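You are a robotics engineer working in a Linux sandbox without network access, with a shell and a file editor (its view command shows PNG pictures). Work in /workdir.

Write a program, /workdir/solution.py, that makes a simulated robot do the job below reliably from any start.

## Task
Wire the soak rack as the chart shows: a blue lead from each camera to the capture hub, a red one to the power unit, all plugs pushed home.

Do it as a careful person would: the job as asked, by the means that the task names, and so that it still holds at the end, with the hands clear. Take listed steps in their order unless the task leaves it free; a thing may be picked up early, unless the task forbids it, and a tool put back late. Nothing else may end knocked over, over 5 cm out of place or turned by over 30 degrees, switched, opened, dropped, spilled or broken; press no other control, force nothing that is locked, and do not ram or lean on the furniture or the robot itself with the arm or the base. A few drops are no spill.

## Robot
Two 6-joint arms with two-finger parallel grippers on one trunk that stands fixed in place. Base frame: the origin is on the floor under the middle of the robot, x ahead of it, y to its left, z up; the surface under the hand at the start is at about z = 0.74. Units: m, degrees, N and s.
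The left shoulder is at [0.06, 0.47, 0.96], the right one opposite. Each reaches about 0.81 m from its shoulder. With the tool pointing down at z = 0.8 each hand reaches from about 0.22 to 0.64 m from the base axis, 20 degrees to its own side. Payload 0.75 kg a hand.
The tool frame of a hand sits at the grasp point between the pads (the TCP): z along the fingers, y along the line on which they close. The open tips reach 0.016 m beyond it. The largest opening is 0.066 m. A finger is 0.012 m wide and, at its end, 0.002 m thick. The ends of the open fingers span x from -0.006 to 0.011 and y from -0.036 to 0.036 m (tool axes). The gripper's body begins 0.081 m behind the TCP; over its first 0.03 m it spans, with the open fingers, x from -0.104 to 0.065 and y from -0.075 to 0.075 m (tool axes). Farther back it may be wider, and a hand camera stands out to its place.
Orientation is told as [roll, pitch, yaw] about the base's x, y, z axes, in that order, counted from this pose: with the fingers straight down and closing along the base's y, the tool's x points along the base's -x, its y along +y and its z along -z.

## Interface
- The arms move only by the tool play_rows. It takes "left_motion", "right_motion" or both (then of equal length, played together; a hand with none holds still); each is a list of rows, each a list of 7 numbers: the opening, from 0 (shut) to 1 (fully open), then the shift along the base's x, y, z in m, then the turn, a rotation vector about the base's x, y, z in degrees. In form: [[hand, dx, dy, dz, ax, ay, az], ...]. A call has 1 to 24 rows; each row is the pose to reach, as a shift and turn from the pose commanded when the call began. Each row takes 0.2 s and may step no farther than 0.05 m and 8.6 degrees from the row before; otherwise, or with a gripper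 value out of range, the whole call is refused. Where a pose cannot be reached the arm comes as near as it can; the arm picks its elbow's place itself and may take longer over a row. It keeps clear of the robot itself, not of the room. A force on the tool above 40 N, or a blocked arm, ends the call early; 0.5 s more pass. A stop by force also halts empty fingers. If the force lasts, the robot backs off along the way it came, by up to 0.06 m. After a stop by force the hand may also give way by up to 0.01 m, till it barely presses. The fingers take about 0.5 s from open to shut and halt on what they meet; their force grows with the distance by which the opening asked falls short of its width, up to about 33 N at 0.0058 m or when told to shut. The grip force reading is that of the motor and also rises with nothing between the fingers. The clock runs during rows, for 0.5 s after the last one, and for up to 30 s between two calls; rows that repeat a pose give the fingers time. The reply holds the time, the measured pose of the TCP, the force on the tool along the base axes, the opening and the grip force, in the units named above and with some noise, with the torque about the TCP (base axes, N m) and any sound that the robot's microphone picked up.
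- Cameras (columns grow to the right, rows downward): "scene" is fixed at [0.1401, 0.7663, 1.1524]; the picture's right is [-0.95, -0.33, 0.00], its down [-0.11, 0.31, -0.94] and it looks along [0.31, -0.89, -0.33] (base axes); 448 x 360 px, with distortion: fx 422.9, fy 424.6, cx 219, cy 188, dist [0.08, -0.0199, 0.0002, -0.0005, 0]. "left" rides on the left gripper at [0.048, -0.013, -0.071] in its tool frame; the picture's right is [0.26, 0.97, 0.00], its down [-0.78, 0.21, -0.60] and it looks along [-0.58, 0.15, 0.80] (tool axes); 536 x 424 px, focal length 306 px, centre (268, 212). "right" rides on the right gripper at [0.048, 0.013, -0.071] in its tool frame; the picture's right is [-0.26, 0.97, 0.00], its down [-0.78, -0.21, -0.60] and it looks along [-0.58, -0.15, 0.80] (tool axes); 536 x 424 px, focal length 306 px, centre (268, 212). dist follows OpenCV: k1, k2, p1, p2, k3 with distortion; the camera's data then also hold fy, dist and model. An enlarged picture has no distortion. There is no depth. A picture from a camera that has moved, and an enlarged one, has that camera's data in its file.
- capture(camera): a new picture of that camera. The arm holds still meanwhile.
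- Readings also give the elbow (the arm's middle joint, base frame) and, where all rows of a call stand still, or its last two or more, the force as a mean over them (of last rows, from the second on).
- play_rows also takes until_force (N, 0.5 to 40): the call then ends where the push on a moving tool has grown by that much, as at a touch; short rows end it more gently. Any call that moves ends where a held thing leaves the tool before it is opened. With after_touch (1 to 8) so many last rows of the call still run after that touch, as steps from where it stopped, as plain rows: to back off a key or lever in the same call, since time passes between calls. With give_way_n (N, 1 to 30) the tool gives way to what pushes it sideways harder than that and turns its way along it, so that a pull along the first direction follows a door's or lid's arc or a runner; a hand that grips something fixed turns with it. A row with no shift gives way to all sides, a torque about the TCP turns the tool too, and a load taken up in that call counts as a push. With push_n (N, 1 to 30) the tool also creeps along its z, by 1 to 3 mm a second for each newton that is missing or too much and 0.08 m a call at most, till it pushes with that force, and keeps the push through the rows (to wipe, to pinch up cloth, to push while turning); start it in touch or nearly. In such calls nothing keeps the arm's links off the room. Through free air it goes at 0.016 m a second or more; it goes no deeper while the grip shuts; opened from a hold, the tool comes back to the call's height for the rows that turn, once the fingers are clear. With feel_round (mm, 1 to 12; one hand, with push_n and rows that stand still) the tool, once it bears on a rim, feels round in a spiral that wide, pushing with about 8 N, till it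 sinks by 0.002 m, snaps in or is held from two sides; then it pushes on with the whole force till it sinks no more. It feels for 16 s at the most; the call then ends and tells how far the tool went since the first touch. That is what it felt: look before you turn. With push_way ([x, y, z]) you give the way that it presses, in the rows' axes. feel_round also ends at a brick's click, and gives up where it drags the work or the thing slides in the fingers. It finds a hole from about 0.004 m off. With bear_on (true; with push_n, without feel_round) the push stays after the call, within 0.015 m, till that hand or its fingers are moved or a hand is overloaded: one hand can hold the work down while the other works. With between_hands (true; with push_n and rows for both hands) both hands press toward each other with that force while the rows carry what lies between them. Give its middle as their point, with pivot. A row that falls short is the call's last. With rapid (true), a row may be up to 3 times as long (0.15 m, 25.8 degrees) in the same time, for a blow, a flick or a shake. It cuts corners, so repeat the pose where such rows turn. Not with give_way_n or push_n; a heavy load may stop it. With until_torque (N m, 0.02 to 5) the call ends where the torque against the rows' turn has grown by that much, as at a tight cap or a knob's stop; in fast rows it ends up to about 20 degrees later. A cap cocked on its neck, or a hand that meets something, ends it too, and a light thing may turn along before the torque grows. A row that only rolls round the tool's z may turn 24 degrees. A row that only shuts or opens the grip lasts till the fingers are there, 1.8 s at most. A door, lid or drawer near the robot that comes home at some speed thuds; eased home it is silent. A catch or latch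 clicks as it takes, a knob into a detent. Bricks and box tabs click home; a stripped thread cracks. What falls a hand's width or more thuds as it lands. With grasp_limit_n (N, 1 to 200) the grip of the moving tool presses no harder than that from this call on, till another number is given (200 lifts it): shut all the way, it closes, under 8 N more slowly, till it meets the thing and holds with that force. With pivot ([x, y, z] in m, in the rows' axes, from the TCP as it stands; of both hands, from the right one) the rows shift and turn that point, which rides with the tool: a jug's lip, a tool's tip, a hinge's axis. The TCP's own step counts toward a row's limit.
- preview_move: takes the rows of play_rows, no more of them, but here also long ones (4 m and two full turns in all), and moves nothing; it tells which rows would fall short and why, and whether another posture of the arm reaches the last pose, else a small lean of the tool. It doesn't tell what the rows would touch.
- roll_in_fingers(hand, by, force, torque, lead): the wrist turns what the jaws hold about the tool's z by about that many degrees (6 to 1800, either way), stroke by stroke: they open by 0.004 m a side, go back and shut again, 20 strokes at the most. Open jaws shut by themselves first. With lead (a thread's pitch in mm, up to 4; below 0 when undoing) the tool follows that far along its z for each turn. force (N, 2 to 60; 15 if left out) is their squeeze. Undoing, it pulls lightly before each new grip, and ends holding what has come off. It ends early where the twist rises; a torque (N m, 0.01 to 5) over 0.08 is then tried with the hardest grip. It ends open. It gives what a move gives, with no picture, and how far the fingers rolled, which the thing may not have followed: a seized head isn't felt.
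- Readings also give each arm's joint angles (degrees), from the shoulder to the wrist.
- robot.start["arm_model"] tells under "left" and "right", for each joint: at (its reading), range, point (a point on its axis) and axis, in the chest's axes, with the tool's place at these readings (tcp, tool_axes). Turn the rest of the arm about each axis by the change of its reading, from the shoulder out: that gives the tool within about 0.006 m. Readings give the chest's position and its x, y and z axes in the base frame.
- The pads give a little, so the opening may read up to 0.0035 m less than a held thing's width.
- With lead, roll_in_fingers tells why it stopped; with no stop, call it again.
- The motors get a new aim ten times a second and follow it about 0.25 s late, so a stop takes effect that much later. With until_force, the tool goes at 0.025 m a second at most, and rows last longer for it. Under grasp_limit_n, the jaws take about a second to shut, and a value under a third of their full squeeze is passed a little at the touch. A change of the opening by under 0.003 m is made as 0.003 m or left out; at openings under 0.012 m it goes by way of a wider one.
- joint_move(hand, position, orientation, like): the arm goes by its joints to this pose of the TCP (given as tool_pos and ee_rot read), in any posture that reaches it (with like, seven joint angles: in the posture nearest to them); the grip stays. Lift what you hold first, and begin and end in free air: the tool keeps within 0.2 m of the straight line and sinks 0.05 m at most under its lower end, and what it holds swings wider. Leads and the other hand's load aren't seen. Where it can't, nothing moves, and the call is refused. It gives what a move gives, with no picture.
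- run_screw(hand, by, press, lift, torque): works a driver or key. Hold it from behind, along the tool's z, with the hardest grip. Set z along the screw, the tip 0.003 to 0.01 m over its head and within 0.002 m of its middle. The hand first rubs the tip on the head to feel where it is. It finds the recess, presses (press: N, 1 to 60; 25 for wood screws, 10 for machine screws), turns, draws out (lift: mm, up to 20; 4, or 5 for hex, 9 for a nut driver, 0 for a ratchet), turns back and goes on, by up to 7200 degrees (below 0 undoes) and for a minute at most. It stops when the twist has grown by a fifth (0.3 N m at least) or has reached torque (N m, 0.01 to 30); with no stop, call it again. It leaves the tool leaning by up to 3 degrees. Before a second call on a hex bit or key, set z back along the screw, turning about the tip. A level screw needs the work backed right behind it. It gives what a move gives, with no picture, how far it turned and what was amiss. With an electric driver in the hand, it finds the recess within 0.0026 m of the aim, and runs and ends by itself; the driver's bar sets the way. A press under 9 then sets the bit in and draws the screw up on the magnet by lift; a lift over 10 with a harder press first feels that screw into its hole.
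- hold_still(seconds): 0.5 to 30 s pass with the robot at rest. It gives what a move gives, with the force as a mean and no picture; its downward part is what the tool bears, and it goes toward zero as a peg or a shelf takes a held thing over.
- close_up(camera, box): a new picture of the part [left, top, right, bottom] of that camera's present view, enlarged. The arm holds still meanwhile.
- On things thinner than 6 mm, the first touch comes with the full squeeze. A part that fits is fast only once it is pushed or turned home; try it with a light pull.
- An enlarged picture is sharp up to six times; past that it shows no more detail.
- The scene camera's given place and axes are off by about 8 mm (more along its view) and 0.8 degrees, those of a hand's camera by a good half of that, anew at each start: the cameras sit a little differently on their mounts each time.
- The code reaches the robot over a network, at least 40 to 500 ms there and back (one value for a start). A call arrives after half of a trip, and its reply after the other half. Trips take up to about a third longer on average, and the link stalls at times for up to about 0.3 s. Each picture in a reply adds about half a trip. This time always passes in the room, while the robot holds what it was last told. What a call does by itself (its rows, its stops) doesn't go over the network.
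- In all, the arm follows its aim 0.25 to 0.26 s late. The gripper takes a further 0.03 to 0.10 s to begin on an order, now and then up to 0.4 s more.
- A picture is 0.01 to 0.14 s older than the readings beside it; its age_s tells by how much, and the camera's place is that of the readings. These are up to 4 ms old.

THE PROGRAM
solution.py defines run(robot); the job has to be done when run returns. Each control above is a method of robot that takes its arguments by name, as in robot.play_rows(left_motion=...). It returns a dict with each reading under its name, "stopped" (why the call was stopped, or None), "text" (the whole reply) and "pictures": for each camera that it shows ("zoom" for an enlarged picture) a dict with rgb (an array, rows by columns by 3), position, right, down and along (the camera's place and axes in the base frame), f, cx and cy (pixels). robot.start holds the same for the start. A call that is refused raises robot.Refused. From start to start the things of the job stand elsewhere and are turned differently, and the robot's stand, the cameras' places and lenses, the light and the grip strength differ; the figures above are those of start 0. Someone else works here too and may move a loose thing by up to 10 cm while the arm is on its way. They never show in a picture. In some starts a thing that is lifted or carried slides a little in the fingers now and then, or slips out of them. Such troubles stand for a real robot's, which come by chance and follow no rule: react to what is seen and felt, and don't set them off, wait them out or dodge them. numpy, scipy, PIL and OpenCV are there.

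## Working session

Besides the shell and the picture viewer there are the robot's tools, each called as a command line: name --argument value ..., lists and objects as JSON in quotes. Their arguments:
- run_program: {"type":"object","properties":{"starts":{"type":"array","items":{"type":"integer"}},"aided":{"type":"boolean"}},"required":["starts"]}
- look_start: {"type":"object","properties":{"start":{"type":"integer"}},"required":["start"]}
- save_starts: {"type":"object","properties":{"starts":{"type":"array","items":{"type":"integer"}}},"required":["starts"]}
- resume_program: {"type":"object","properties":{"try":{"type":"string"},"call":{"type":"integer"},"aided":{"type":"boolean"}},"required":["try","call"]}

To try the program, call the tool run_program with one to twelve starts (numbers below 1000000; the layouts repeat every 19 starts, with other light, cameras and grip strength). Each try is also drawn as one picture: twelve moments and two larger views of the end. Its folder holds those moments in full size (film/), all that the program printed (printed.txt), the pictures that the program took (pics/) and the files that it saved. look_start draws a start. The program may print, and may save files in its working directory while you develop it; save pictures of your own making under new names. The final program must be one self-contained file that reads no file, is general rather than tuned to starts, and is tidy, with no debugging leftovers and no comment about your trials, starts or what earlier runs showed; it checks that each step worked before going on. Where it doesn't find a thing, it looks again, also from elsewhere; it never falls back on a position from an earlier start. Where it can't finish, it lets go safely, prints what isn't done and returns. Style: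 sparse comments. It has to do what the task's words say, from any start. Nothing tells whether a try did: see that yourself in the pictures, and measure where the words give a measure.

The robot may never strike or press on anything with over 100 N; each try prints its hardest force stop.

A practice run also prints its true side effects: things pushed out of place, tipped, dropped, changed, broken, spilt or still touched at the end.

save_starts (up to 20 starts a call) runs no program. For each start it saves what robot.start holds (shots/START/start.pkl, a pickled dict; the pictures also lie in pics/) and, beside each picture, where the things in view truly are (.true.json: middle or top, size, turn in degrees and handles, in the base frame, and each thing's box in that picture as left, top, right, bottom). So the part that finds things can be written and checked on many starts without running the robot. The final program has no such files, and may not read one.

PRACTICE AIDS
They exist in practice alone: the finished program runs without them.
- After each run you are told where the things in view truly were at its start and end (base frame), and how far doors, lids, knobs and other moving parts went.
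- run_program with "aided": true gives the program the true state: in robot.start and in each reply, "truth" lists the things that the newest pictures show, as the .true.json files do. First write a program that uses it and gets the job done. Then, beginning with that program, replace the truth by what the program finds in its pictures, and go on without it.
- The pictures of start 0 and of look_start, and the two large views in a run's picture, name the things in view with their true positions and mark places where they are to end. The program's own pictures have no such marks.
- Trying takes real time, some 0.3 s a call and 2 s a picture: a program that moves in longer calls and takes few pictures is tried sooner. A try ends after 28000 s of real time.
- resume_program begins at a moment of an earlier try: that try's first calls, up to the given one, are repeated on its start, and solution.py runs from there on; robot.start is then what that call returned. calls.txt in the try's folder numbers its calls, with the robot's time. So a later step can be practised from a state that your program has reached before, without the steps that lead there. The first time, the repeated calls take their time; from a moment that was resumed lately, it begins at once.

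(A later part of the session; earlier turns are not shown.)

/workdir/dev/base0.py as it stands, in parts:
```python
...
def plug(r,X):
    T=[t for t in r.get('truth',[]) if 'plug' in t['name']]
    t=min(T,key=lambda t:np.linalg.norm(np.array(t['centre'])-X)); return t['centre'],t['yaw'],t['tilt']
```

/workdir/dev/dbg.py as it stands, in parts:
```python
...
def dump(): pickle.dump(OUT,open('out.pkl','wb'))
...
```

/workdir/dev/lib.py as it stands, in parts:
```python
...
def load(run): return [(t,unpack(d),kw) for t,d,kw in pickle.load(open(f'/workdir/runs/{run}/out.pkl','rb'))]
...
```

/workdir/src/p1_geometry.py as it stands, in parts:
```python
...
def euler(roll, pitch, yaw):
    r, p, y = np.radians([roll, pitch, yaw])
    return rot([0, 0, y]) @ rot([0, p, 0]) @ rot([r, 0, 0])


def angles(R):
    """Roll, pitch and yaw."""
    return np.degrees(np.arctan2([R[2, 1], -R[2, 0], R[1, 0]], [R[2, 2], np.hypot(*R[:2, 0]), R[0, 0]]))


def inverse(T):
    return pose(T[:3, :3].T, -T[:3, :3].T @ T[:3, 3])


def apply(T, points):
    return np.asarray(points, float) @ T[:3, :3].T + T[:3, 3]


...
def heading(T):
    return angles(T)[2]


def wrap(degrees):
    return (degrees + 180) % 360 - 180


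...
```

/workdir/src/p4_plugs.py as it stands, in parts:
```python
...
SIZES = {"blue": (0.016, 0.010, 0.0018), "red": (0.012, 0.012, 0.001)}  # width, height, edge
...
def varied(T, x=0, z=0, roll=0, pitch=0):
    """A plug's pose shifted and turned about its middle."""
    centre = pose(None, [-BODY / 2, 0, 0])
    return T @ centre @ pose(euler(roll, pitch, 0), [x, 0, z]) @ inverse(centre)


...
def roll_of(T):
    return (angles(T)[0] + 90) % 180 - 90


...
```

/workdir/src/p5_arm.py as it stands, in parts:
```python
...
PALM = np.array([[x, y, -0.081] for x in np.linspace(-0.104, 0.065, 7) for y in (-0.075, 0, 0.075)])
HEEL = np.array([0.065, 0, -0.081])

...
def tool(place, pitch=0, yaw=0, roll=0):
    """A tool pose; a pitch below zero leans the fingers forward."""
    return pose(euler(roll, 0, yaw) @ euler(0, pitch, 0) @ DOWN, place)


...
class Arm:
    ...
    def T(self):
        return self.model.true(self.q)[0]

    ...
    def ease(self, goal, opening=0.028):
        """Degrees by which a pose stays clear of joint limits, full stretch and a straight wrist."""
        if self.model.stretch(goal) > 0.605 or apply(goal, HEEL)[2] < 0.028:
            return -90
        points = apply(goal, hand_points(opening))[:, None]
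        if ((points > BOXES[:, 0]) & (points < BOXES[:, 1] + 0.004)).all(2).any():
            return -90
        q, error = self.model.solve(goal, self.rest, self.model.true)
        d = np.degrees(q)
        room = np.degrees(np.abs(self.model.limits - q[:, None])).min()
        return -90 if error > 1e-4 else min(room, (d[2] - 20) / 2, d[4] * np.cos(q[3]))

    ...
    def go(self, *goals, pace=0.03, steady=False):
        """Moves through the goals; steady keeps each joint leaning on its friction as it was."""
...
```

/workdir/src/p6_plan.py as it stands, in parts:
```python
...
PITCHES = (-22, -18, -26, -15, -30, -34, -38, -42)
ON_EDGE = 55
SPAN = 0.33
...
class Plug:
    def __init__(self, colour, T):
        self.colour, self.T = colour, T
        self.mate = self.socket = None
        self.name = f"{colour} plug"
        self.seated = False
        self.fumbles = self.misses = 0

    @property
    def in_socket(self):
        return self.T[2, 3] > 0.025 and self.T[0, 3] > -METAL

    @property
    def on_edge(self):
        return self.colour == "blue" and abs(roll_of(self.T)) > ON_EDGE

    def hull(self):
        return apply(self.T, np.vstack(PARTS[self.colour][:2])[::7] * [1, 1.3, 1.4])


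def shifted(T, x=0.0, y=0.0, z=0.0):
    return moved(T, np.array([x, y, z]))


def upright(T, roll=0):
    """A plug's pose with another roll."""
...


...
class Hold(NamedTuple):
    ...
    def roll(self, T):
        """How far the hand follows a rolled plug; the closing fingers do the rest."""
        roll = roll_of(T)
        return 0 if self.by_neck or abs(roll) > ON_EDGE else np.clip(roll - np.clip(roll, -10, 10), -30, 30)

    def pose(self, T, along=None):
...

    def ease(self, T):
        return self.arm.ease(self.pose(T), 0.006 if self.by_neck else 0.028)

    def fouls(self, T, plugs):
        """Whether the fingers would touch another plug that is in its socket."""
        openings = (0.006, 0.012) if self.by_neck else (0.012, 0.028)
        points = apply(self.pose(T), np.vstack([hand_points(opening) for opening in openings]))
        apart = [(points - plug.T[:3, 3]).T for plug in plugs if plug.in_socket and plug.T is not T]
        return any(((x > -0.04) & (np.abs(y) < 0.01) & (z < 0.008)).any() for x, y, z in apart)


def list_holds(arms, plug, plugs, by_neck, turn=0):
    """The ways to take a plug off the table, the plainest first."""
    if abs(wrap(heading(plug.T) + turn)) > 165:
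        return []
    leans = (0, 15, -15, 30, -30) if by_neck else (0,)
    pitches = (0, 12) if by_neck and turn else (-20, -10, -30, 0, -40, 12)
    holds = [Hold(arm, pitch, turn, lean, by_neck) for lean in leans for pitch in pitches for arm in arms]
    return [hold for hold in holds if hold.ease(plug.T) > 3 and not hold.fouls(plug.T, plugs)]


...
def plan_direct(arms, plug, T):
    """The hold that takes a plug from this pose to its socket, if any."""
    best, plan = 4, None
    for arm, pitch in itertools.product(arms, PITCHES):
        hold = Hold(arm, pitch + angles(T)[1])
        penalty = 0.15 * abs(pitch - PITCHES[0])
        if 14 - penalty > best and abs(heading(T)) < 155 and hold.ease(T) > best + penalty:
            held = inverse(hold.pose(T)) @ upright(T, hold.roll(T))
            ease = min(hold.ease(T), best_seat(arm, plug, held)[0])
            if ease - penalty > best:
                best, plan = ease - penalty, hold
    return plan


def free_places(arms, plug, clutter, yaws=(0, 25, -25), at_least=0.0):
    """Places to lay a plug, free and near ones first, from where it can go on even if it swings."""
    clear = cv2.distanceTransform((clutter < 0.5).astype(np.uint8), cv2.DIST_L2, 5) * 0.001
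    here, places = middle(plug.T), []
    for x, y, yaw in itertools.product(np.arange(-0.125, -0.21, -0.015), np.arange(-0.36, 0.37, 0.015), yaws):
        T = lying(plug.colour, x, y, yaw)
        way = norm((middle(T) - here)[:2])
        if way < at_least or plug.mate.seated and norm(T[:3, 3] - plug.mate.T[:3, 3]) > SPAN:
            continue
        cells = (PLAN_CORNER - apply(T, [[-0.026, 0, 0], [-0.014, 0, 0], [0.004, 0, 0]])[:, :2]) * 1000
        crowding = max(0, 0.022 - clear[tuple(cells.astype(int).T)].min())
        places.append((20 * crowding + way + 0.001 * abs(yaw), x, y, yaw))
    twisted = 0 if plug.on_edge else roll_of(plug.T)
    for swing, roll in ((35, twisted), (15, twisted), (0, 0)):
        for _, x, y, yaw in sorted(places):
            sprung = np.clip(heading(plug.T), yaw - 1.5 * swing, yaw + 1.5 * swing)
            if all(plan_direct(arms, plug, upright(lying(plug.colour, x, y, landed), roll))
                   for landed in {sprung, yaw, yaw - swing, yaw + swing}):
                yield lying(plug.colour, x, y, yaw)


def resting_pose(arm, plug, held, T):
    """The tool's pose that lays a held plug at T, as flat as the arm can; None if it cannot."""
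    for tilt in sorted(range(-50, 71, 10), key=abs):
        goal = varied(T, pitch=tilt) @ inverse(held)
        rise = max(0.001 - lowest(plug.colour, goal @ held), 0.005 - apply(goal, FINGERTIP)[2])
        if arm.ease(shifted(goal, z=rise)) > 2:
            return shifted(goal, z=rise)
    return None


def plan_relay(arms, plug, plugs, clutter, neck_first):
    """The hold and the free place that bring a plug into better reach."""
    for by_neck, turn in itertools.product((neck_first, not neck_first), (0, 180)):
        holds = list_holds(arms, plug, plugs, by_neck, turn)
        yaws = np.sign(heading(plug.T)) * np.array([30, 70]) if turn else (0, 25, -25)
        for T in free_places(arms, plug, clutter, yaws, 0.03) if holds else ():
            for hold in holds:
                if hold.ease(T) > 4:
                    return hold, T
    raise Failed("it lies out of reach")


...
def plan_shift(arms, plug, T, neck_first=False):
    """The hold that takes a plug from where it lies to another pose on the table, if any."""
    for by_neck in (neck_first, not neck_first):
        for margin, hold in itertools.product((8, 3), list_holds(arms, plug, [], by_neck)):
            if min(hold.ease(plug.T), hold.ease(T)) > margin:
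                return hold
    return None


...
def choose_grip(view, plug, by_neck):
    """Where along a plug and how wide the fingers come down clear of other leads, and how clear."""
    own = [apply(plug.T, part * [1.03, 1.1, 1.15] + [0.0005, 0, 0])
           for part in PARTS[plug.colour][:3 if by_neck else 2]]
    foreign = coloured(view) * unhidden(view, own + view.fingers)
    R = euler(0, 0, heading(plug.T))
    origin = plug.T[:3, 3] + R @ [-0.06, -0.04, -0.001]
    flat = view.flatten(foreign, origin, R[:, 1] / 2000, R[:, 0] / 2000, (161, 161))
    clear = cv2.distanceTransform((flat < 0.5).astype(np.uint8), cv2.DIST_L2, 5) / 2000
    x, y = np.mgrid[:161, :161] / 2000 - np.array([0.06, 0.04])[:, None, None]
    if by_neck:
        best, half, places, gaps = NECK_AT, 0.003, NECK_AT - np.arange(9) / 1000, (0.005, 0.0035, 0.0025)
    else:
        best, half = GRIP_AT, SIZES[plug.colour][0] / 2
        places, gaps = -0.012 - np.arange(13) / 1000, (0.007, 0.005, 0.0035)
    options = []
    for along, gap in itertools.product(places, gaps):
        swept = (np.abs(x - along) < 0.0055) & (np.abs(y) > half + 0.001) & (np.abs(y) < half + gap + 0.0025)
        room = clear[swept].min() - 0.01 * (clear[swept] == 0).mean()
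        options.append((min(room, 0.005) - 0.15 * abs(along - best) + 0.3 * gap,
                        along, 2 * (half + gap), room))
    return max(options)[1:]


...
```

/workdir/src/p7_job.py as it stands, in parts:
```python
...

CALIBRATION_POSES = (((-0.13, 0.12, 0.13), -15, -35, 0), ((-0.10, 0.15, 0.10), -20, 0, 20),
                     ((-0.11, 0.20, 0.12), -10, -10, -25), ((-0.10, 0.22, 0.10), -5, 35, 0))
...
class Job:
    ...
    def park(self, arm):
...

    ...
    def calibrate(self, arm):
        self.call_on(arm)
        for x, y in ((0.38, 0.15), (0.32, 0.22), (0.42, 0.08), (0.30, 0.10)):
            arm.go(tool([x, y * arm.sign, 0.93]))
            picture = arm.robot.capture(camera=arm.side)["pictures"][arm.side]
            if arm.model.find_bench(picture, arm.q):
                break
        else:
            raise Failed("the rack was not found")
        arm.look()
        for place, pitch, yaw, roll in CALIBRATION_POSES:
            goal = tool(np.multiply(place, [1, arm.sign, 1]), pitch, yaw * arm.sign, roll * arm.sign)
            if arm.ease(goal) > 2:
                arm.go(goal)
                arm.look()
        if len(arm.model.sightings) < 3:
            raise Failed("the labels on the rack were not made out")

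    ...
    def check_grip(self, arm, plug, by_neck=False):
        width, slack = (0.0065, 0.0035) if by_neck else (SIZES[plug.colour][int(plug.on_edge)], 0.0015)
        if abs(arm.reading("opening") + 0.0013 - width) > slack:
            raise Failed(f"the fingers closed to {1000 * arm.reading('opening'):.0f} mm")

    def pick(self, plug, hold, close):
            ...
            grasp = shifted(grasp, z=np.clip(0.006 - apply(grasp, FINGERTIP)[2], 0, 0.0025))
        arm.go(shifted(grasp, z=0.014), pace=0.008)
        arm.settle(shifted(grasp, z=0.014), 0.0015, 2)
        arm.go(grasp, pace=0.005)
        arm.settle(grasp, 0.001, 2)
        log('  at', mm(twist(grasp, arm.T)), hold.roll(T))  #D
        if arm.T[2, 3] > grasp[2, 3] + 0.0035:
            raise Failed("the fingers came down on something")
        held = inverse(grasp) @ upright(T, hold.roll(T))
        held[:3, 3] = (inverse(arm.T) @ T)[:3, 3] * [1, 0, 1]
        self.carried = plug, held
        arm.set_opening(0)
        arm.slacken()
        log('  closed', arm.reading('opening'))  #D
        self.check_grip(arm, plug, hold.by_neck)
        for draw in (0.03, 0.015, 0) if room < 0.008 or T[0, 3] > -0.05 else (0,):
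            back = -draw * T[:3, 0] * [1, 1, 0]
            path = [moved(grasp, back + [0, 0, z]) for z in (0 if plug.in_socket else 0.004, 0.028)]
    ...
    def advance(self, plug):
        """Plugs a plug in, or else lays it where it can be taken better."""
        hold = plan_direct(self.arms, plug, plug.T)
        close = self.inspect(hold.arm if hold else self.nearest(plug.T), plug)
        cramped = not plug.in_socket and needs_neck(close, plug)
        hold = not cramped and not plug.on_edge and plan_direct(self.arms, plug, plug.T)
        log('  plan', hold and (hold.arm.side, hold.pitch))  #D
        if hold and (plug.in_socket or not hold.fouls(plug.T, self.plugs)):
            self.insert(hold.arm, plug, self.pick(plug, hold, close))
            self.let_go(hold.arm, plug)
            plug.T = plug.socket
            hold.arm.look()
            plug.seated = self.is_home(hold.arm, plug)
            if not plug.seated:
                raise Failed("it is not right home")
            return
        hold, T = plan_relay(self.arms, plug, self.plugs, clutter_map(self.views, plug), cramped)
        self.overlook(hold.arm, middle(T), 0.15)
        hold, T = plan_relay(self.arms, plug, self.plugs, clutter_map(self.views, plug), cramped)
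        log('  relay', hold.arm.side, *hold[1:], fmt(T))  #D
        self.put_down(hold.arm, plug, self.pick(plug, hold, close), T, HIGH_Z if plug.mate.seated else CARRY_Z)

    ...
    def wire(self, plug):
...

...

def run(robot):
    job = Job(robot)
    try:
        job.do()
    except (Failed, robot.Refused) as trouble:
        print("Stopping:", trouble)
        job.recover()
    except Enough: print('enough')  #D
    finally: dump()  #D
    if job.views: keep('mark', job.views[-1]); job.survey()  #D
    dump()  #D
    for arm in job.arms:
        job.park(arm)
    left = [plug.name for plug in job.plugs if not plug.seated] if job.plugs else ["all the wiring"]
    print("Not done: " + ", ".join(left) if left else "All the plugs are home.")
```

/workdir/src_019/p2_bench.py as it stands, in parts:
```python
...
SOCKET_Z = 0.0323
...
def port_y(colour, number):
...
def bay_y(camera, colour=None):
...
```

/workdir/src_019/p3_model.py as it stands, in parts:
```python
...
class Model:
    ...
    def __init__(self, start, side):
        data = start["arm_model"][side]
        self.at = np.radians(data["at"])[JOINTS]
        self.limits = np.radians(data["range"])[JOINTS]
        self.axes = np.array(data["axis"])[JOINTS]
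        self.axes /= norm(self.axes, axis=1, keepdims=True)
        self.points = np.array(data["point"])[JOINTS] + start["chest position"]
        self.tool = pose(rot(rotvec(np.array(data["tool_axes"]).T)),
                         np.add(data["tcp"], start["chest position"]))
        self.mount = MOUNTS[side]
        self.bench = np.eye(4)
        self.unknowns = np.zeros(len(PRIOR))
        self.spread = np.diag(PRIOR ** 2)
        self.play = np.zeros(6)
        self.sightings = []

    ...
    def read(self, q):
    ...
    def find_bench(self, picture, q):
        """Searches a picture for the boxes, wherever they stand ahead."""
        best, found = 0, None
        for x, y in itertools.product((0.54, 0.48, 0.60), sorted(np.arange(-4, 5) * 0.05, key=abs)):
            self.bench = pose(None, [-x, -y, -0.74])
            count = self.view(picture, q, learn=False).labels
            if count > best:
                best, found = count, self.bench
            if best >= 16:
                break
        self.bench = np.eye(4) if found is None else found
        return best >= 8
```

```bash
cd /workdir; python3 - <<'E'
def sub(p,a,b):
    s=open(p).read(); assert s.count(a)==1,(p,a,s.count(a)); open(p,'w').write(s.replace(a,b))
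p='src/p3_model.py'
sub(p,'''        self.bench = np.eye(4) if found is None else found
''','''        self.bench = found if best >= 8 else np.eye(4)
''')
p='src/p5_arm.py'
sub(p,'HEEL = np.array([0.065, 0, -0.081])','HEELS = np.array([[0.065, 0, -0.081], [0, 0.075, -0.081], [0, -0.075, -0.081]])')
sub(p,'apply(goal, HEEL)[2] < 0.028','apply(goal, HEELS)[:, 2].min() < 0.024')
p='src/p7_job.py'
sub(p,'''        for x, y in ((0.38, 0.15), (0.32, 0.22), (0.42, 0.08), (0.30, 0.10)):
            arm.go(tool([x, y * arm.sign, 0.93]))
''','''        for x, y, z in SEARCH_PLACES:
            arm.go(tool([x, y * arm.sign, z]))
''')
sub(p,'''CALIBRATION_POSES = (''','''SEARCH_PLACES = ((0.38, 0.15, 0.93), (0.43, 0.20, 0.89), (0.40, 0.12, 0.89), (0.43, 0.28, 0.90),
                 (0.32, 0.22, 0.93), (0.42, 0.08, 0.93), (0.30, 0.10, 0.93))
CALIBRATION_POSES = (''')
sub(p,"SIZES[plug.colour][int(plug.on_edge)]","SIZES[plug.colour][0]")
sub(p,'''        held = inverse(grasp) @ upright(T, hold.roll(T))
''','''        held = hold.held(plug)
''')
sub(p,"hold = not cramped and not plug.on_edge and plan_direct","hold = not cramped and plan_direct")
p='src/p6_plan.py'
sub(p,'ON_EDGE = 55','ON_EDGE = 45')
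sub(p,'''    @property
    def on_edge(self):
        return self.colour == "blue" and abs(roll_of(self.T)) > ON_EDGE
''','''    @property
    def roll(self):
        return roll_of(self.T) if self.colour == "blue" else 0
''')
sub(p,"return 0 if self.by_neck or abs(roll) > ON_EDGE else np.clip","return 0 if self.by_neck else np.clip")
sub(p,'''    def ease(self, T):
        return self.arm.ease(self.pose(T), 0.006''','''    def held(self, plug):
        """The plug's pose in the hand once the fingers have closed."""
        return inverse(self.pose(plug.T)) @ upright(plug.T, plug.roll if self.by_neck else self.roll(plug.T))

    def ease(self, T):
        return self.arm.ease(self.pose(T), 0.006''')
sub(p,'''    if abs(wrap(heading(plug.T) + turn)) > 165:
        return []
    leans = (0, 15, -15, 30, -30) if by_neck else (0,)
''','''    if abs(wrap(heading(plug.T) + turn)) > 165 or abs(plug.roll) > ON_EDGE and not by_neck:
        return []
    leans = sorted((0, 15, -15, 28, -28, 38, -38), key=lambda lean: abs(lean - plug.roll / 2)) if by_neck else (0,)
''')
sub(p,'''        if 14 - penalty > best and abs(heading(T)) < 155 and hold.ease(T) > best + penalty:
''','''        if 14 - penalty > best and hold.ease(T) > best + penalty:
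''')
sub(p,'''    best, plan = 4, None
''','''    if abs(heading(T)) > 155 or abs(roll_of(T)) > ON_EDGE:
        return None
    best, plan = 4, None
''')
sub(p,"twisted = 0 if plug.on_edge else roll_of(plug.T)","twisted = np.clip(plug.roll, -40, 40)")
sub(p,'''    for tilt in sorted(range(-50, 71, 10), key=abs):
        goal = varied(T, pitch=tilt) @ inverse(held)
''','''    for tilt, roll in sorted(itertools.product(tilts, (0, 10, -10, 20, -20)), key=norm):
        goal = varied(T, roll=roll, pitch=tilt) @ inverse(held)
''')
sub(p,"def resting_pose(arm, plug, held, T):","def resting_pose(arm, plug, held, T, tilts=range(-50, 71, 10)):")
sub(p,'''            for hold in holds:
                if hold.ease(T) > 4:
                    return hold, T
''','''            for hold in holds:
                if hold.lays(plug, T):
                    return hold, T
''')
sub(p,'''    def fouls(self, T, plugs):''','''    def lays(self, plug, T):
        """Whether the arm, holding a plug so, can lay it at T."""
        return resting_pose(self.arm, plug, self.held(plug), T, [angles(plug.T)[1]], 4) is not None

    def fouls(self, T, plugs):''')
sub(p,"tilts=range(-50, 71, 10)):","tilts=range(-50, 71, 10), margin=2):")
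sub(p,"if arm.ease(shifted(goal, z=rise)) > 2:","if arm.ease(shifted(goal, z=rise)) > margin:")
sub(p,'''        for margin, hold in itertools.product((8, 3), list_holds(arms, plug, [], by_neck)):
            if min(hold.ease(plug.T), hold.ease(T)) > margin:
''','''        for margin, hold in itertools.product((8, 3), list_holds(arms, plug, [], by_neck)):
            if min(hold.ease(plug.T), hold.ease(T)) > margin and hold.lays(plug, T):
''')
import pickle
st=pickle.load(open('shots/32/start.pkl','rb'))
keep={k:st[k] for k in ('arm_model','chest position')}
open('dev/exp4_head.py','w').write('''
START=%r
def setup(robot):
    robot.start.update(START)
    job=Job(robot)
    for arm in job.arms: job.park(arm)
    for arm in job.arms: job.calibrate(arm)
    ports={'blue':dict(zip('ABCD',(3,1,2,4))),'red':dict(zip('ABCD',(1,3,4,2)))}
    for c in SIZES:
        for cam in 'ABCD':
            a,b=[Plug(c,None) for _ in 'ab']; a.mate,b.mate=b,a
            for p,y in ((a,bay_y(cam,c)),(b,port_y(c,ports[c][cam]))):
                p.T=p.socket=pose(None,[0,y,SOCKET_Z]); p.seated=True
            job.plugs+=[a,b]
    p=job.plugs[4]; p.seated=False; p.T=pose(euler(-58,0,0),[-0.157,-0.0036,0.0086])
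    return job,p
''' % keep)
open('dev/exp4.py','w').write('''
def run(robot):
    job,p=setup(robot)
    try:
        job.wire(p)
    except Enough: print('enough')
    finally: dump()
    for arm in job.arms: job.park(arm)
    print(p.seated)
''')
E
./mk.sh dev/dbg.py dev/exp4_head.py dev/exp4.py; awk '$2>1945 && $2<1957' runs/021_start32/calls.txt
```

```text
1142 1945.1 s capture
1143 1945.4 s close_up
1144 1947.0 s play_rows
1145 1947.2 s capture
1146 1947.5 s close_up
1147 1949.1 s play_rows
1148 1949.3 s capture
1149 1949.6 s close_up
1150 1951.2 s play_rows
1151 1951.3 s capture
1152 1951.7 s close_up
1153 1955.8 s play_rows
1154 1955.9 s capture
1155 1956.3 s close_up
```

```bash
cd /workdir; cat mk.sh; ls; wc -l src/*.py; cat dev/exp4_head.py dev/exp4.py
```

```text
#!/bin/sh
cd /workdir; cat src/p*.py "$@" > solution.py; python3 -c "import ast;ast.parse(open('solution.py').read())"
dev
lay.py
mk.sh
mont.py
pics
runs
shots
solution.py
src
src_016
src_019
start0
v
  126 src/p1_geometry.py
  187 src/p2_bench.py
  152 src/p3_model.py
  288 src/p4_plugs.py
  203 src/p5_arm.py
  332 src/p6_plan.py
  485 src/p7_job.py
 1773 total

START={'arm_model': {'left': {'at': [51.83, 16.18, 0.0, 80.68, -0.05, 84.06, 51.59], 'range': [[-175.0, 175.0], [-104.0, 70.0], [0.0, 0.0], [2.0, 178.0], [-175.0, 175.0], [-105.0, 126.0], [-175.0, 175.0]], 'point': [[0.06, 0.47, -0.048], [0.06, 0.47, 0.0], [0.06, 0.47, 0.0], [0.147, 0.3593, 0.2715], [0.2697, 0.2032, 0.2476], [0.3311, 0.1251, 0.2357], [0.3301, 0.1265, 0.1309]], 'axis': [[0.0, 0.0, -1.0], [0.7862, 0.6179, 0.0], [0.0, 0.0, 0.0], [0.7862, 0.6179, 0.0], [-0.6135, 0.7806, 0.1195], [0.7863, 0.6179, 0.0009], [0.0093, -0.0132, 0.9999]], 'slides': [False, False, False, False, False, False, False], 'tcp': [0.3293, 0.1278, 0.0359],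 'tool_axes': [[-1.0, 0.0035, 0.0085], [0.0036, 0.9999, 0.0132], [-0.0085, 0.0132, -0.9999]]}, 'right': {'at': [53.31, 22.68, 0.0, 70.93, 0.01, 87.23, 53.14], 'range': [[-175.0, 175.0], [-104.0, 70.0], [0.0, 0.0], [2.0, 178.0], [-175.0, 175.0], [-105.0, 126.0], [-175.0, 175.0]], 'point': [[0.06, -0.47, -0.048], [0.06, -0.47, 0.0], [0.06, -0.47, 0.0], [0.1619, -0.3332, 0.2538], [0.2812, -0.1731, 0.2412], [0.3408, -0.0931, 0.2349], [0.3399, -0.0943, 0.1302]], 'axis': [[0.0, 0.0, 1.0], [-0.8019, 0.5975, 0.0], [0.0, 0.0, 0.0], [-0.8019, 0.5975, 0.0], [0.5963, 0.8003, -0.063], [-0.8019, 0.5975, 0.0002], [-0.009, -0.0117, -0.9999]], 'slides': [False, False, False, False, False, False, False], 'tcp': [0.3391, -0.0954, 0.0352], 'tool_axes': [[-1.0, -0.0022, 0.0082], [-0.0023, 0.9999, -0.0117], [-0.0082, -0.0117, -0.9999]]}}, 'chest position': [0.0001, -0.0, 0.9598]}
def setup(robot):
    robot.start.update(START)
    job=Job(robot)
    for arm in job.arms: job.park(arm)
    for arm in job.arms: job.calibrate(arm)
    ports={'blue':dict(zip('ABCD',(3,1,2,4))),'red':dict(zip('ABCD',(1,3,4,2)))}
    for c in SIZES:
        for cam in 'ABCD':
            a,b=[Plug(c,None) for _ in 'ab']; a.mate,b.mate=b,a
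            for p,y in ((a,bay_y(cam,c)),(b,port_y(c,ports[c][cam]))):
                p.T=p.socket=pose(None,[0,y,SOCKET_Z]); p.seated=True
            job.plugs+=[a,b]
    p=job.plugs[4]; p.seated=False; p.T=pose(euler(-58,0,0),[-0.157,-0.0036,0.0086])
    return job,p

def run(robot):
    job,p=setup(robot)
    try:
        job.wire(p)
    except Enough: print('enough')
    finally: dump()
    for arm in job.arms: job.park(arm)
    print(p.seated)
```

```bash
cd /workdir; cat src/p6_plan.py
```

```text
# Planning

GRIP_AT, NECK_AT = -0.0145, -0.037
PITCHES = (-22, -18, -26, -15, -30, -34, -38, -42)
ON_EDGE = 45
SPAN = 0.33
ROW_X = -0.184  # where plugs wait, behind the bows of the finished cables
LANES = np.arange(-0.40, 0.401, 0.01)
LANE_STEP = 9


class Plug:
    def __init__(self, colour, T):
        self.colour, self.T = colour, T
        self.mate = self.socket = None
        self.name = f"{colour} plug"
        self.seated = False
        self.fumbles = self.misses = 0

    @property
    def in_socket(self):
        return self.T[2, 3] > 0.025 and self.T[0, 3] > -METAL

    @property
    def roll(self):
        return roll_of(self.T) if self.colour == "blue" else 0

    def hull(self):
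        return apply(self.T, np.vstack(PARTS[self.colour][:2])[::7] * [1, 1.3, 1.4])


def shifted(T, x=0.0, y=0.0, z=0.0):
    return moved(T, np.array([x, y, z]))


def upright(T, roll=0):
    """A plug's pose with another roll."""
    return pose(euler(roll, *angles(T)[1:]), T[:3, 3])


def grasp_pose(T, pitch, along=GRIP_AT, turn=0, roll=0):
    """Takes a plug by its sides, with the fingertips level with its underside."""
    R = euler(roll, 0, heading(T)) @ tool([0, 0, 0], pitch, turn)[:3, :3]
    tip = apply(T, [along, 0, 0])
    tilt = abs(np.sin(np.radians(roll)))
    floor = 0.0008 + 0.014 * tilt if along > -BODY else 0.005 * tilt
    up = upright(T, roll)[:3, 2]
    tip = tip + up * max(-0.0052, floor - tip[2])
    tip[2] += 0.0053 * abs(np.sin(np.radians(pitch)))
    return pose(R, tip - R @ FINGERTIP)


class Hold(NamedTuple):
    """A way to take a plug: which arm, how the hand stands to it, and by its body or its neck."""
    arm: Arm
    pitch: float
    turn: float = 0
    lean: float = 0
    by_neck: bool = False

    def roll(self, T):
        """How far the hand follows a rolled plug; the closing fingers do the rest."""
        roll = roll_of(T)
        return 0 if self.by_neck else np.clip(roll - np.clip(roll, -10, 10), -30, 30)

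    def pose(self, T, along=None):
        along = along or (NECK_AT if self.by_neck else GRIP_AT)
        return grasp_pose(T, self.pitch, along, self.turn, self.lean + self.roll(T))

    def held(self, plug):
        """The plug's pose in the hand once the fingers have closed."""
        return inverse(self.pose(plug.T)) @ upright(plug.T, plug.roll if self.by_neck else self.roll(plug.T))

    def ease(self, T):
        return self.arm.ease(self.pose(T), 0.006 if self.by_neck else 0.028)

    def lays(self, plug, T):
        """Whether the arm, holding a plug so, can lay it at T."""
        return resting_pose(self.arm, plug, self.held(plug), T, [angles(plug.T)[1]], 4) is not None

    def fouls(self, T, plugs):
        """Whether the fingers would touch another plug that is in its socket."""
        openings = (0.006, 0.012) if self.by_neck else (0.012, 0.028)
        points = apply(self.pose(T), np.vstack([hand_points(opening) for opening in openings]))
        apart = [(points - plug.T[:3, 3]).T for plug in plugs if plug.in_socket and plug.T is not T]
        return any(((x > -0.04) & (np.abs(y) < 0.01) & (z < 0.008)).any() for x, y, z in apart)


def list_holds(arms, plug, plugs, by_neck, turn=0):
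    """The ways to take a plug off the table, the plainest first."""
    if abs(wrap(heading(plug.T) + turn)) > 165 or abs(plug.roll) > ON_EDGE and not by_neck:
        return []
    leans = sorted((0, 15, -15, 28, -28, 38, -38), key=lambda lean: abs(lean - plug.roll / 2)) if by_neck else (0,)
    pitches = (0, 12) if by_neck and turn else (-20, -10, -30, 0, -40, 12)
    holds = [Hold(arm, pitch, turn, lean, by_neck) for lean in leans for pitch in pitches for arm in arms]
    return [hold for hold in holds if hold.ease(plug.T) > 3 and not hold.fouls(plug.T, plugs)]


def best_seat(arm, plug, held):
    """Ease and tool pose with the plug home; a round plug may go in with the hand leaning."""
    seats = []
    for roll in (0, 12, 24) if plug.colour == "red" else (0,):
        seat = plug.socket @ pose(euler(-arm.sign * roll, 0, 0)) @ inverse(held)
        seats.append((min(arm.ease(seat), 14) - 0.05 * roll, seat))
    return max(seats, key=lambda seat: seat[0])


def plan_direct(arms, plug, T):
    """The hold that takes a plug from this pose to its socket, if any."""
    if abs(heading(T)) > 155 or abs(roll_of(T)) > ON_EDGE:
        return None
    best, plan = 4, None
    for arm, pitch in itertools.product(arms, PITCHES):
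        hold = Hold(arm, pitch + angles(T)[1])
        penalty = 0.15 * abs(pitch - PITCHES[0])
        if 14 - penalty > best and hold.ease(T) > best + penalty:
            held = inverse(hold.pose(T)) @ upright(T, hold.roll(T))
            ease = min(hold.ease(T), best_seat(arm, plug, held)[0])
            if ease - penalty > best:
                best, plan = ease - penalty, hold
    return plan


def free_places(arms, plug, clutter, yaws=(0, 25, -25), at_least=0.0):
    """Places to lay a plug, free and near ones first, from where it can go on even if it swings."""
    clear = cv2.distanceTransform((clutter < 0.5).astype(np.uint8), cv2.DIST_L2, 5) * 0.001
    here, places = middle(plug.T), []
    for x, y, yaw in itertools.product(np.arange(-0.125, -0.21, -0.015), np.arange(-0.36, 0.37, 0.015), yaws):
        T = lying(plug.colour, x, y, yaw)
        way = norm((middle(T) - here)[:2])
        if way < at_least or plug.mate.seated and norm(T[:3, 3] - plug.mate.T[:3, 3]) > SPAN:
            continue
        cells = (PLAN_CORNER - apply(T, [[-0.026, 0, 0], [-0.014, 0, 0], [0.004, 0, 0]])[:, :2]) * 1000
        crowding = max(0, 0.022 - clear[tuple(cells.astype(int).T)].min())
        places.append((20 * crowding + way + 0.001 * abs(yaw), x, y, yaw))
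    twisted = np.clip(plug.roll, -40, 40)
    for swing, roll in ((35, twisted), (15, twisted), (0, 0)):
        for _, x, y, yaw in sorted(places):
            sprung = np.clip(heading(plug.T), yaw - 1.5 * swing, yaw + 1.5 * swing)
            if all(plan_direct(arms, plug, upright(lying(plug.colour, x, y, landed), roll))
                   for landed in {sprung, yaw, yaw - swing, yaw + swing}):
                yield lying(plug.colour, x, y, yaw)


def resting_pose(arm, plug, held, T, tilts=range(-50, 71, 10), margin=2):
    """The tool's pose that lays a held plug at T, as flat as the arm can; None if it cannot."""
    for tilt, roll in sorted(itertools.product(tilts, (0, 10, -10, 20, -20)), key=norm):
        goal = varied(T, roll=roll, pitch=tilt) @ inverse(held)
        rise = max(0.001 - lowest(plug.colour, goal @ held), 0.005 - apply(goal, FINGERTIP)[2])
        if arm.ease(shifted(goal, z=rise)) > margin:
            return shifted(goal, z=rise)
    return None


def plan_relay(arms, plug, plugs, clutter, neck_first):
    """The hold and the free place that bring a plug into better reach."""
    for by_neck, turn in itertools.product((neck_first, not neck_first), (0, 180)):
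        holds = list_holds(arms, plug, plugs, by_neck, turn)
        yaws = np.sign(heading(plug.T)) * np.array([30, 70]) if turn else (0, 25, -25)
        for T in free_places(arms, plug, clutter, yaws, 0.03) if holds else ():
            for hold in holds:
                if hold.lays(plug, T):
                    return hold, T
    raise Failed("it lies out of reach")


def pair_up(plugs):
    """Untouched leads lie folded, with their two plugs side by side."""
    def cost(a, b):
        x, y, _ = apply(inverse(a.T), b.T[:3, 3])
        turn = wrap(heading(a.T) - heading(b.T))
        return np.log1p((x / 0.006) ** 2 + ((abs(y) - 0.048) / 0.004) ** 2 + (turn / 8) ** 2)

    def pairings(rest):
        if not rest:
            yield []
        for other in rest[1:]:
            for more in pairings([plug for plug in rest[1:] if plug is not other]):
                yield [(rest[0], other), *more]

    leads = min(pairings(plugs), key=lambda leads: sum(cost(a, b) + cost(b, a) for a, b in leads))
    for a, b in leads:
        a.mate, b.mate = b, a
    return leads


def assign(leads, colour, ports):
    """Gives each lead the camera whose sockets lie nearest, left plug to left socket."""
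    box = {"blue": "hub", "red": "power unit"}[colour]
    wires = [sorted([(bay_y(camera, colour), f"camera {camera}"),
                     (port_y(colour, ports[camera]), f"{box} port {ports[camera]}")]) for camera in CAMERAS]
    leads = [sorted(lead, key=lambda plug: plug.T[1, 3]) for lead in leads]
    costs = [[abs(lane_of(lead) - wire[0][0]) ** 3 + abs(lane_of(lead) - wire[1][0]) ** 3 for wire in wires]
             for lead in leads]
    for i, j in zip(*linear_sum_assignment(costs)):
        for plug, (y, name) in zip(leads[i], wires[j]):
            plug.socket, plug.name = pose(None, [0, y, SOCKET_Z]), f"{colour} plug for {name}"


def work_order(leads, middle_y):
    """The plugs lead by lead: inner leads first, but last those whose slack will loop far back."""
    def rank(lead):
        span = abs(lead[0].socket[1, 3] - lead[1].socket[1, 3])
        return span < 0.2, abs(lane_of(lead) - middle_y)

    def upset(first):
        """A lead's first plug should neither cross over the second nor drag it."""
        y, goal, mate = first.T[1, 3], first.socket[1, 3], first.mate.T[1, 3]
        beyond = np.sign(y - mate) * (goal - mate)
        return 25 * max(0, 0.02 - beyond) + 10 * max(0, beyond - 0.25) + abs(goal - y)

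    return [plug for lead in sorted(leads, key=rank) for plug in sorted(lead, key=upset)]


def lane_of(lead, along=0):
    return np.mean([apply(plug.T, [along, 0, 0])[1] for plug in lead])


def out_of_the_way(plug):
    """Whether a plug lies where no finished cable will come."""
    return plug.T[0, 3] < ROW_X + 0.03 or abs(plug.T[1, 3]) > 0.325


def squeeze(poses, others):
    """How far plugs at the other poses, with their cables, reach into these plugs' finger room."""
    def axis(T, end):
        return T[:2, 3] + np.arange(0, end, -0.01)[:, None] * T[:2, 0]

    return sum(max(0, 0.024 - norm(axis(T, -BODY)[:, None] - axis(other, -0.2), axis=2).min())
               for T in poses for other in others) / 0.024


def lane_poses(lead, y):
    side = np.sign(lead[0].T[1, 3] - lead[1].T[1, 3])
    return [lying(plug.colour, ROW_X, y + aside * side, 0) for plug, aside in zip(lead, (0.023, -0.023))]


def share_lanes(costs):
    """The lane for each lead, a lane's width apart, at the least cost in all."""
    @functools.cache
    def fill(rest, first):
        if not rest or first >= len(LANES):
            return 1e6 * len(rest), ()
        options = [fill(rest, first + 1)]
        for k in rest:
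            cost, lanes = fill(rest - {k}, first + LANE_STEP)
            options.append((cost + costs[k][first], ((k, first), *lanes)))
        return min(options)

    return fill(frozenset(range(len(costs))), 0)[1]


def plan_tidying(leads, done):
    """The next lead to draw back into a lane of its own, as its plugs and their new poses."""
    poses = [[plug.T for plug in lead] for lead in leads]
    blocks = np.array([[squeeze(b, a) * (a is not b) for b in poses] for a in poses])
    costs, stays = [], []
    for k, lead in enumerate(leads):
        hemmed = [T for j in np.flatnonzero(blocks[k] > 0.25) for T in poses[j]]
        move = 1 + ((LANES - lane_of(lead, -0.05)) / 0.05) ** 2
        move += [10 * squeeze(hemmed, lane_poses(lead, y)) for y in LANES]
        here = np.clip(lane_of(lead, min(0, ROW_X - poses[k][0][0, 3])), LANES[0], LANES[-1])
        stay = ((LANES - here) / 0.015) ** 2
        settled = all(map(out_of_the_way, lead)) and not hemmed
        stays.append((stay < move) & (stay < 2) & settled | (done.count(lead) > 2 - settled))
        costs.append(np.where(stays[k], stay, move))
    moves = []
    for k, lane in share_lanes(costs):
        if not stays[k][lane]:
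            goals = lane_poses(leads[k], LANES[lane])
            others = [T for other in poses if other is not poses[k] for T in other]
            trouble = 2 * blocks[:, k].sum() + squeeze(goals, others) + squeeze(others, goals)
            moves.append((round(trouble, 1), 2 * done.count(leads[k]) - LANES[lane], k, goals))
    if not moves:
        return None, []
    _, _, k, goals = min(moves)
    way = np.mean([T[1, 3] for T in goals]) - lane_of(leads[k], ROW_X - poses[k][0][0, 3])
    return leads[k], sorted(zip(leads[k], goals), key=lambda move: -way * move[1][1, 3])


def plan_shift(arms, plug, T, neck_first=False):
    """The hold that takes a plug from where it lies to another pose on the table, if any."""
    for by_neck in (neck_first, not neck_first):
        for margin, hold in itertools.product((8, 3), list_holds(arms, plug, [], by_neck)):
            if min(hold.ease(plug.T), hold.ease(T)) > margin and hold.lays(plug, T):
                return hold
    return None


def coloured(view):
    return np.maximum(tint(view.smooth, "blue"), tint(view.smooth, "red")) > 0.09


def clutter_map(views, plug):
    """Plan of the table that marks all but the bare mat and this plug; later views count most."""
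    clutter = np.zeros(PLAN_SIZE[::-1], np.float32)
    for view in views:
        free = unhidden(view, view.fingers)
        marked = plan_view(view, free * coloured(view) * unhidden(view, [plug.hull()]))
        clutter = np.where(plan_view(view, free) > 0.9, marked, clutter)
    return clutter


def choose_grip(view, plug, by_neck):
    """Where along a plug and how wide the fingers come down clear of other leads, and how clear."""
    own = [apply(plug.T, part * [1.03, 1.1, 1.15] + [0.0005, 0, 0])
           for part in PARTS[plug.colour][:3 if by_neck else 2]]
    foreign = coloured(view) * unhidden(view, own + view.fingers)
    R = euler(0, 0, heading(plug.T))
    origin = plug.T[:3, 3] + R @ [-0.06, -0.04, -0.001]
    flat = view.flatten(foreign, origin, R[:, 1] / 2000, R[:, 0] / 2000, (161, 161))
    clear = cv2.distanceTransform((flat < 0.5).astype(np.uint8), cv2.DIST_L2, 5) / 2000
    x, y = np.mgrid[:161, :161] / 2000 - np.array([0.06, 0.04])[:, None, None]
    if by_neck:
        best, half, places, gaps = NECK_AT, 0.003, NECK_AT - np.arange(9) / 1000, (0.005, 0.0035, 0.0025)
    else:
        best, half = GRIP_AT, SIZES[plug.colour][0] / 2
        places, gaps = -0.012 - np.arange(13) / 1000, (0.007, 0.005, 0.0035)
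    options = []
    for along, gap in itertools.product(places, gaps):
        swept = (np.abs(x - along) < 0.0055) & (np.abs(y) > half + 0.001) & (np.abs(y) < half + gap + 0.0025)
        room = clear[swept].min() - 0.01 * (clear[swept] == 0).mean()
        options.append((min(room, 0.005) - 0.15 * abs(along - best) + 0.3 * gap,
                        along, 2 * (half + gap), room))
    return max(options)[1:]


def needs_neck(view, plug):
    """Whether a plug is so hemmed in that it had better be drawn out by its neck."""
    body, neck = (choose_grip(view, plug, by_neck)[2] for by_neck in (False, True))
    log('  room', round(body * 1e3, 1), round(neck * 1e3, 1), plug.fumbles)  #D
    return (body < min(-0.001, neck)) != plug.fumbles % 2
```

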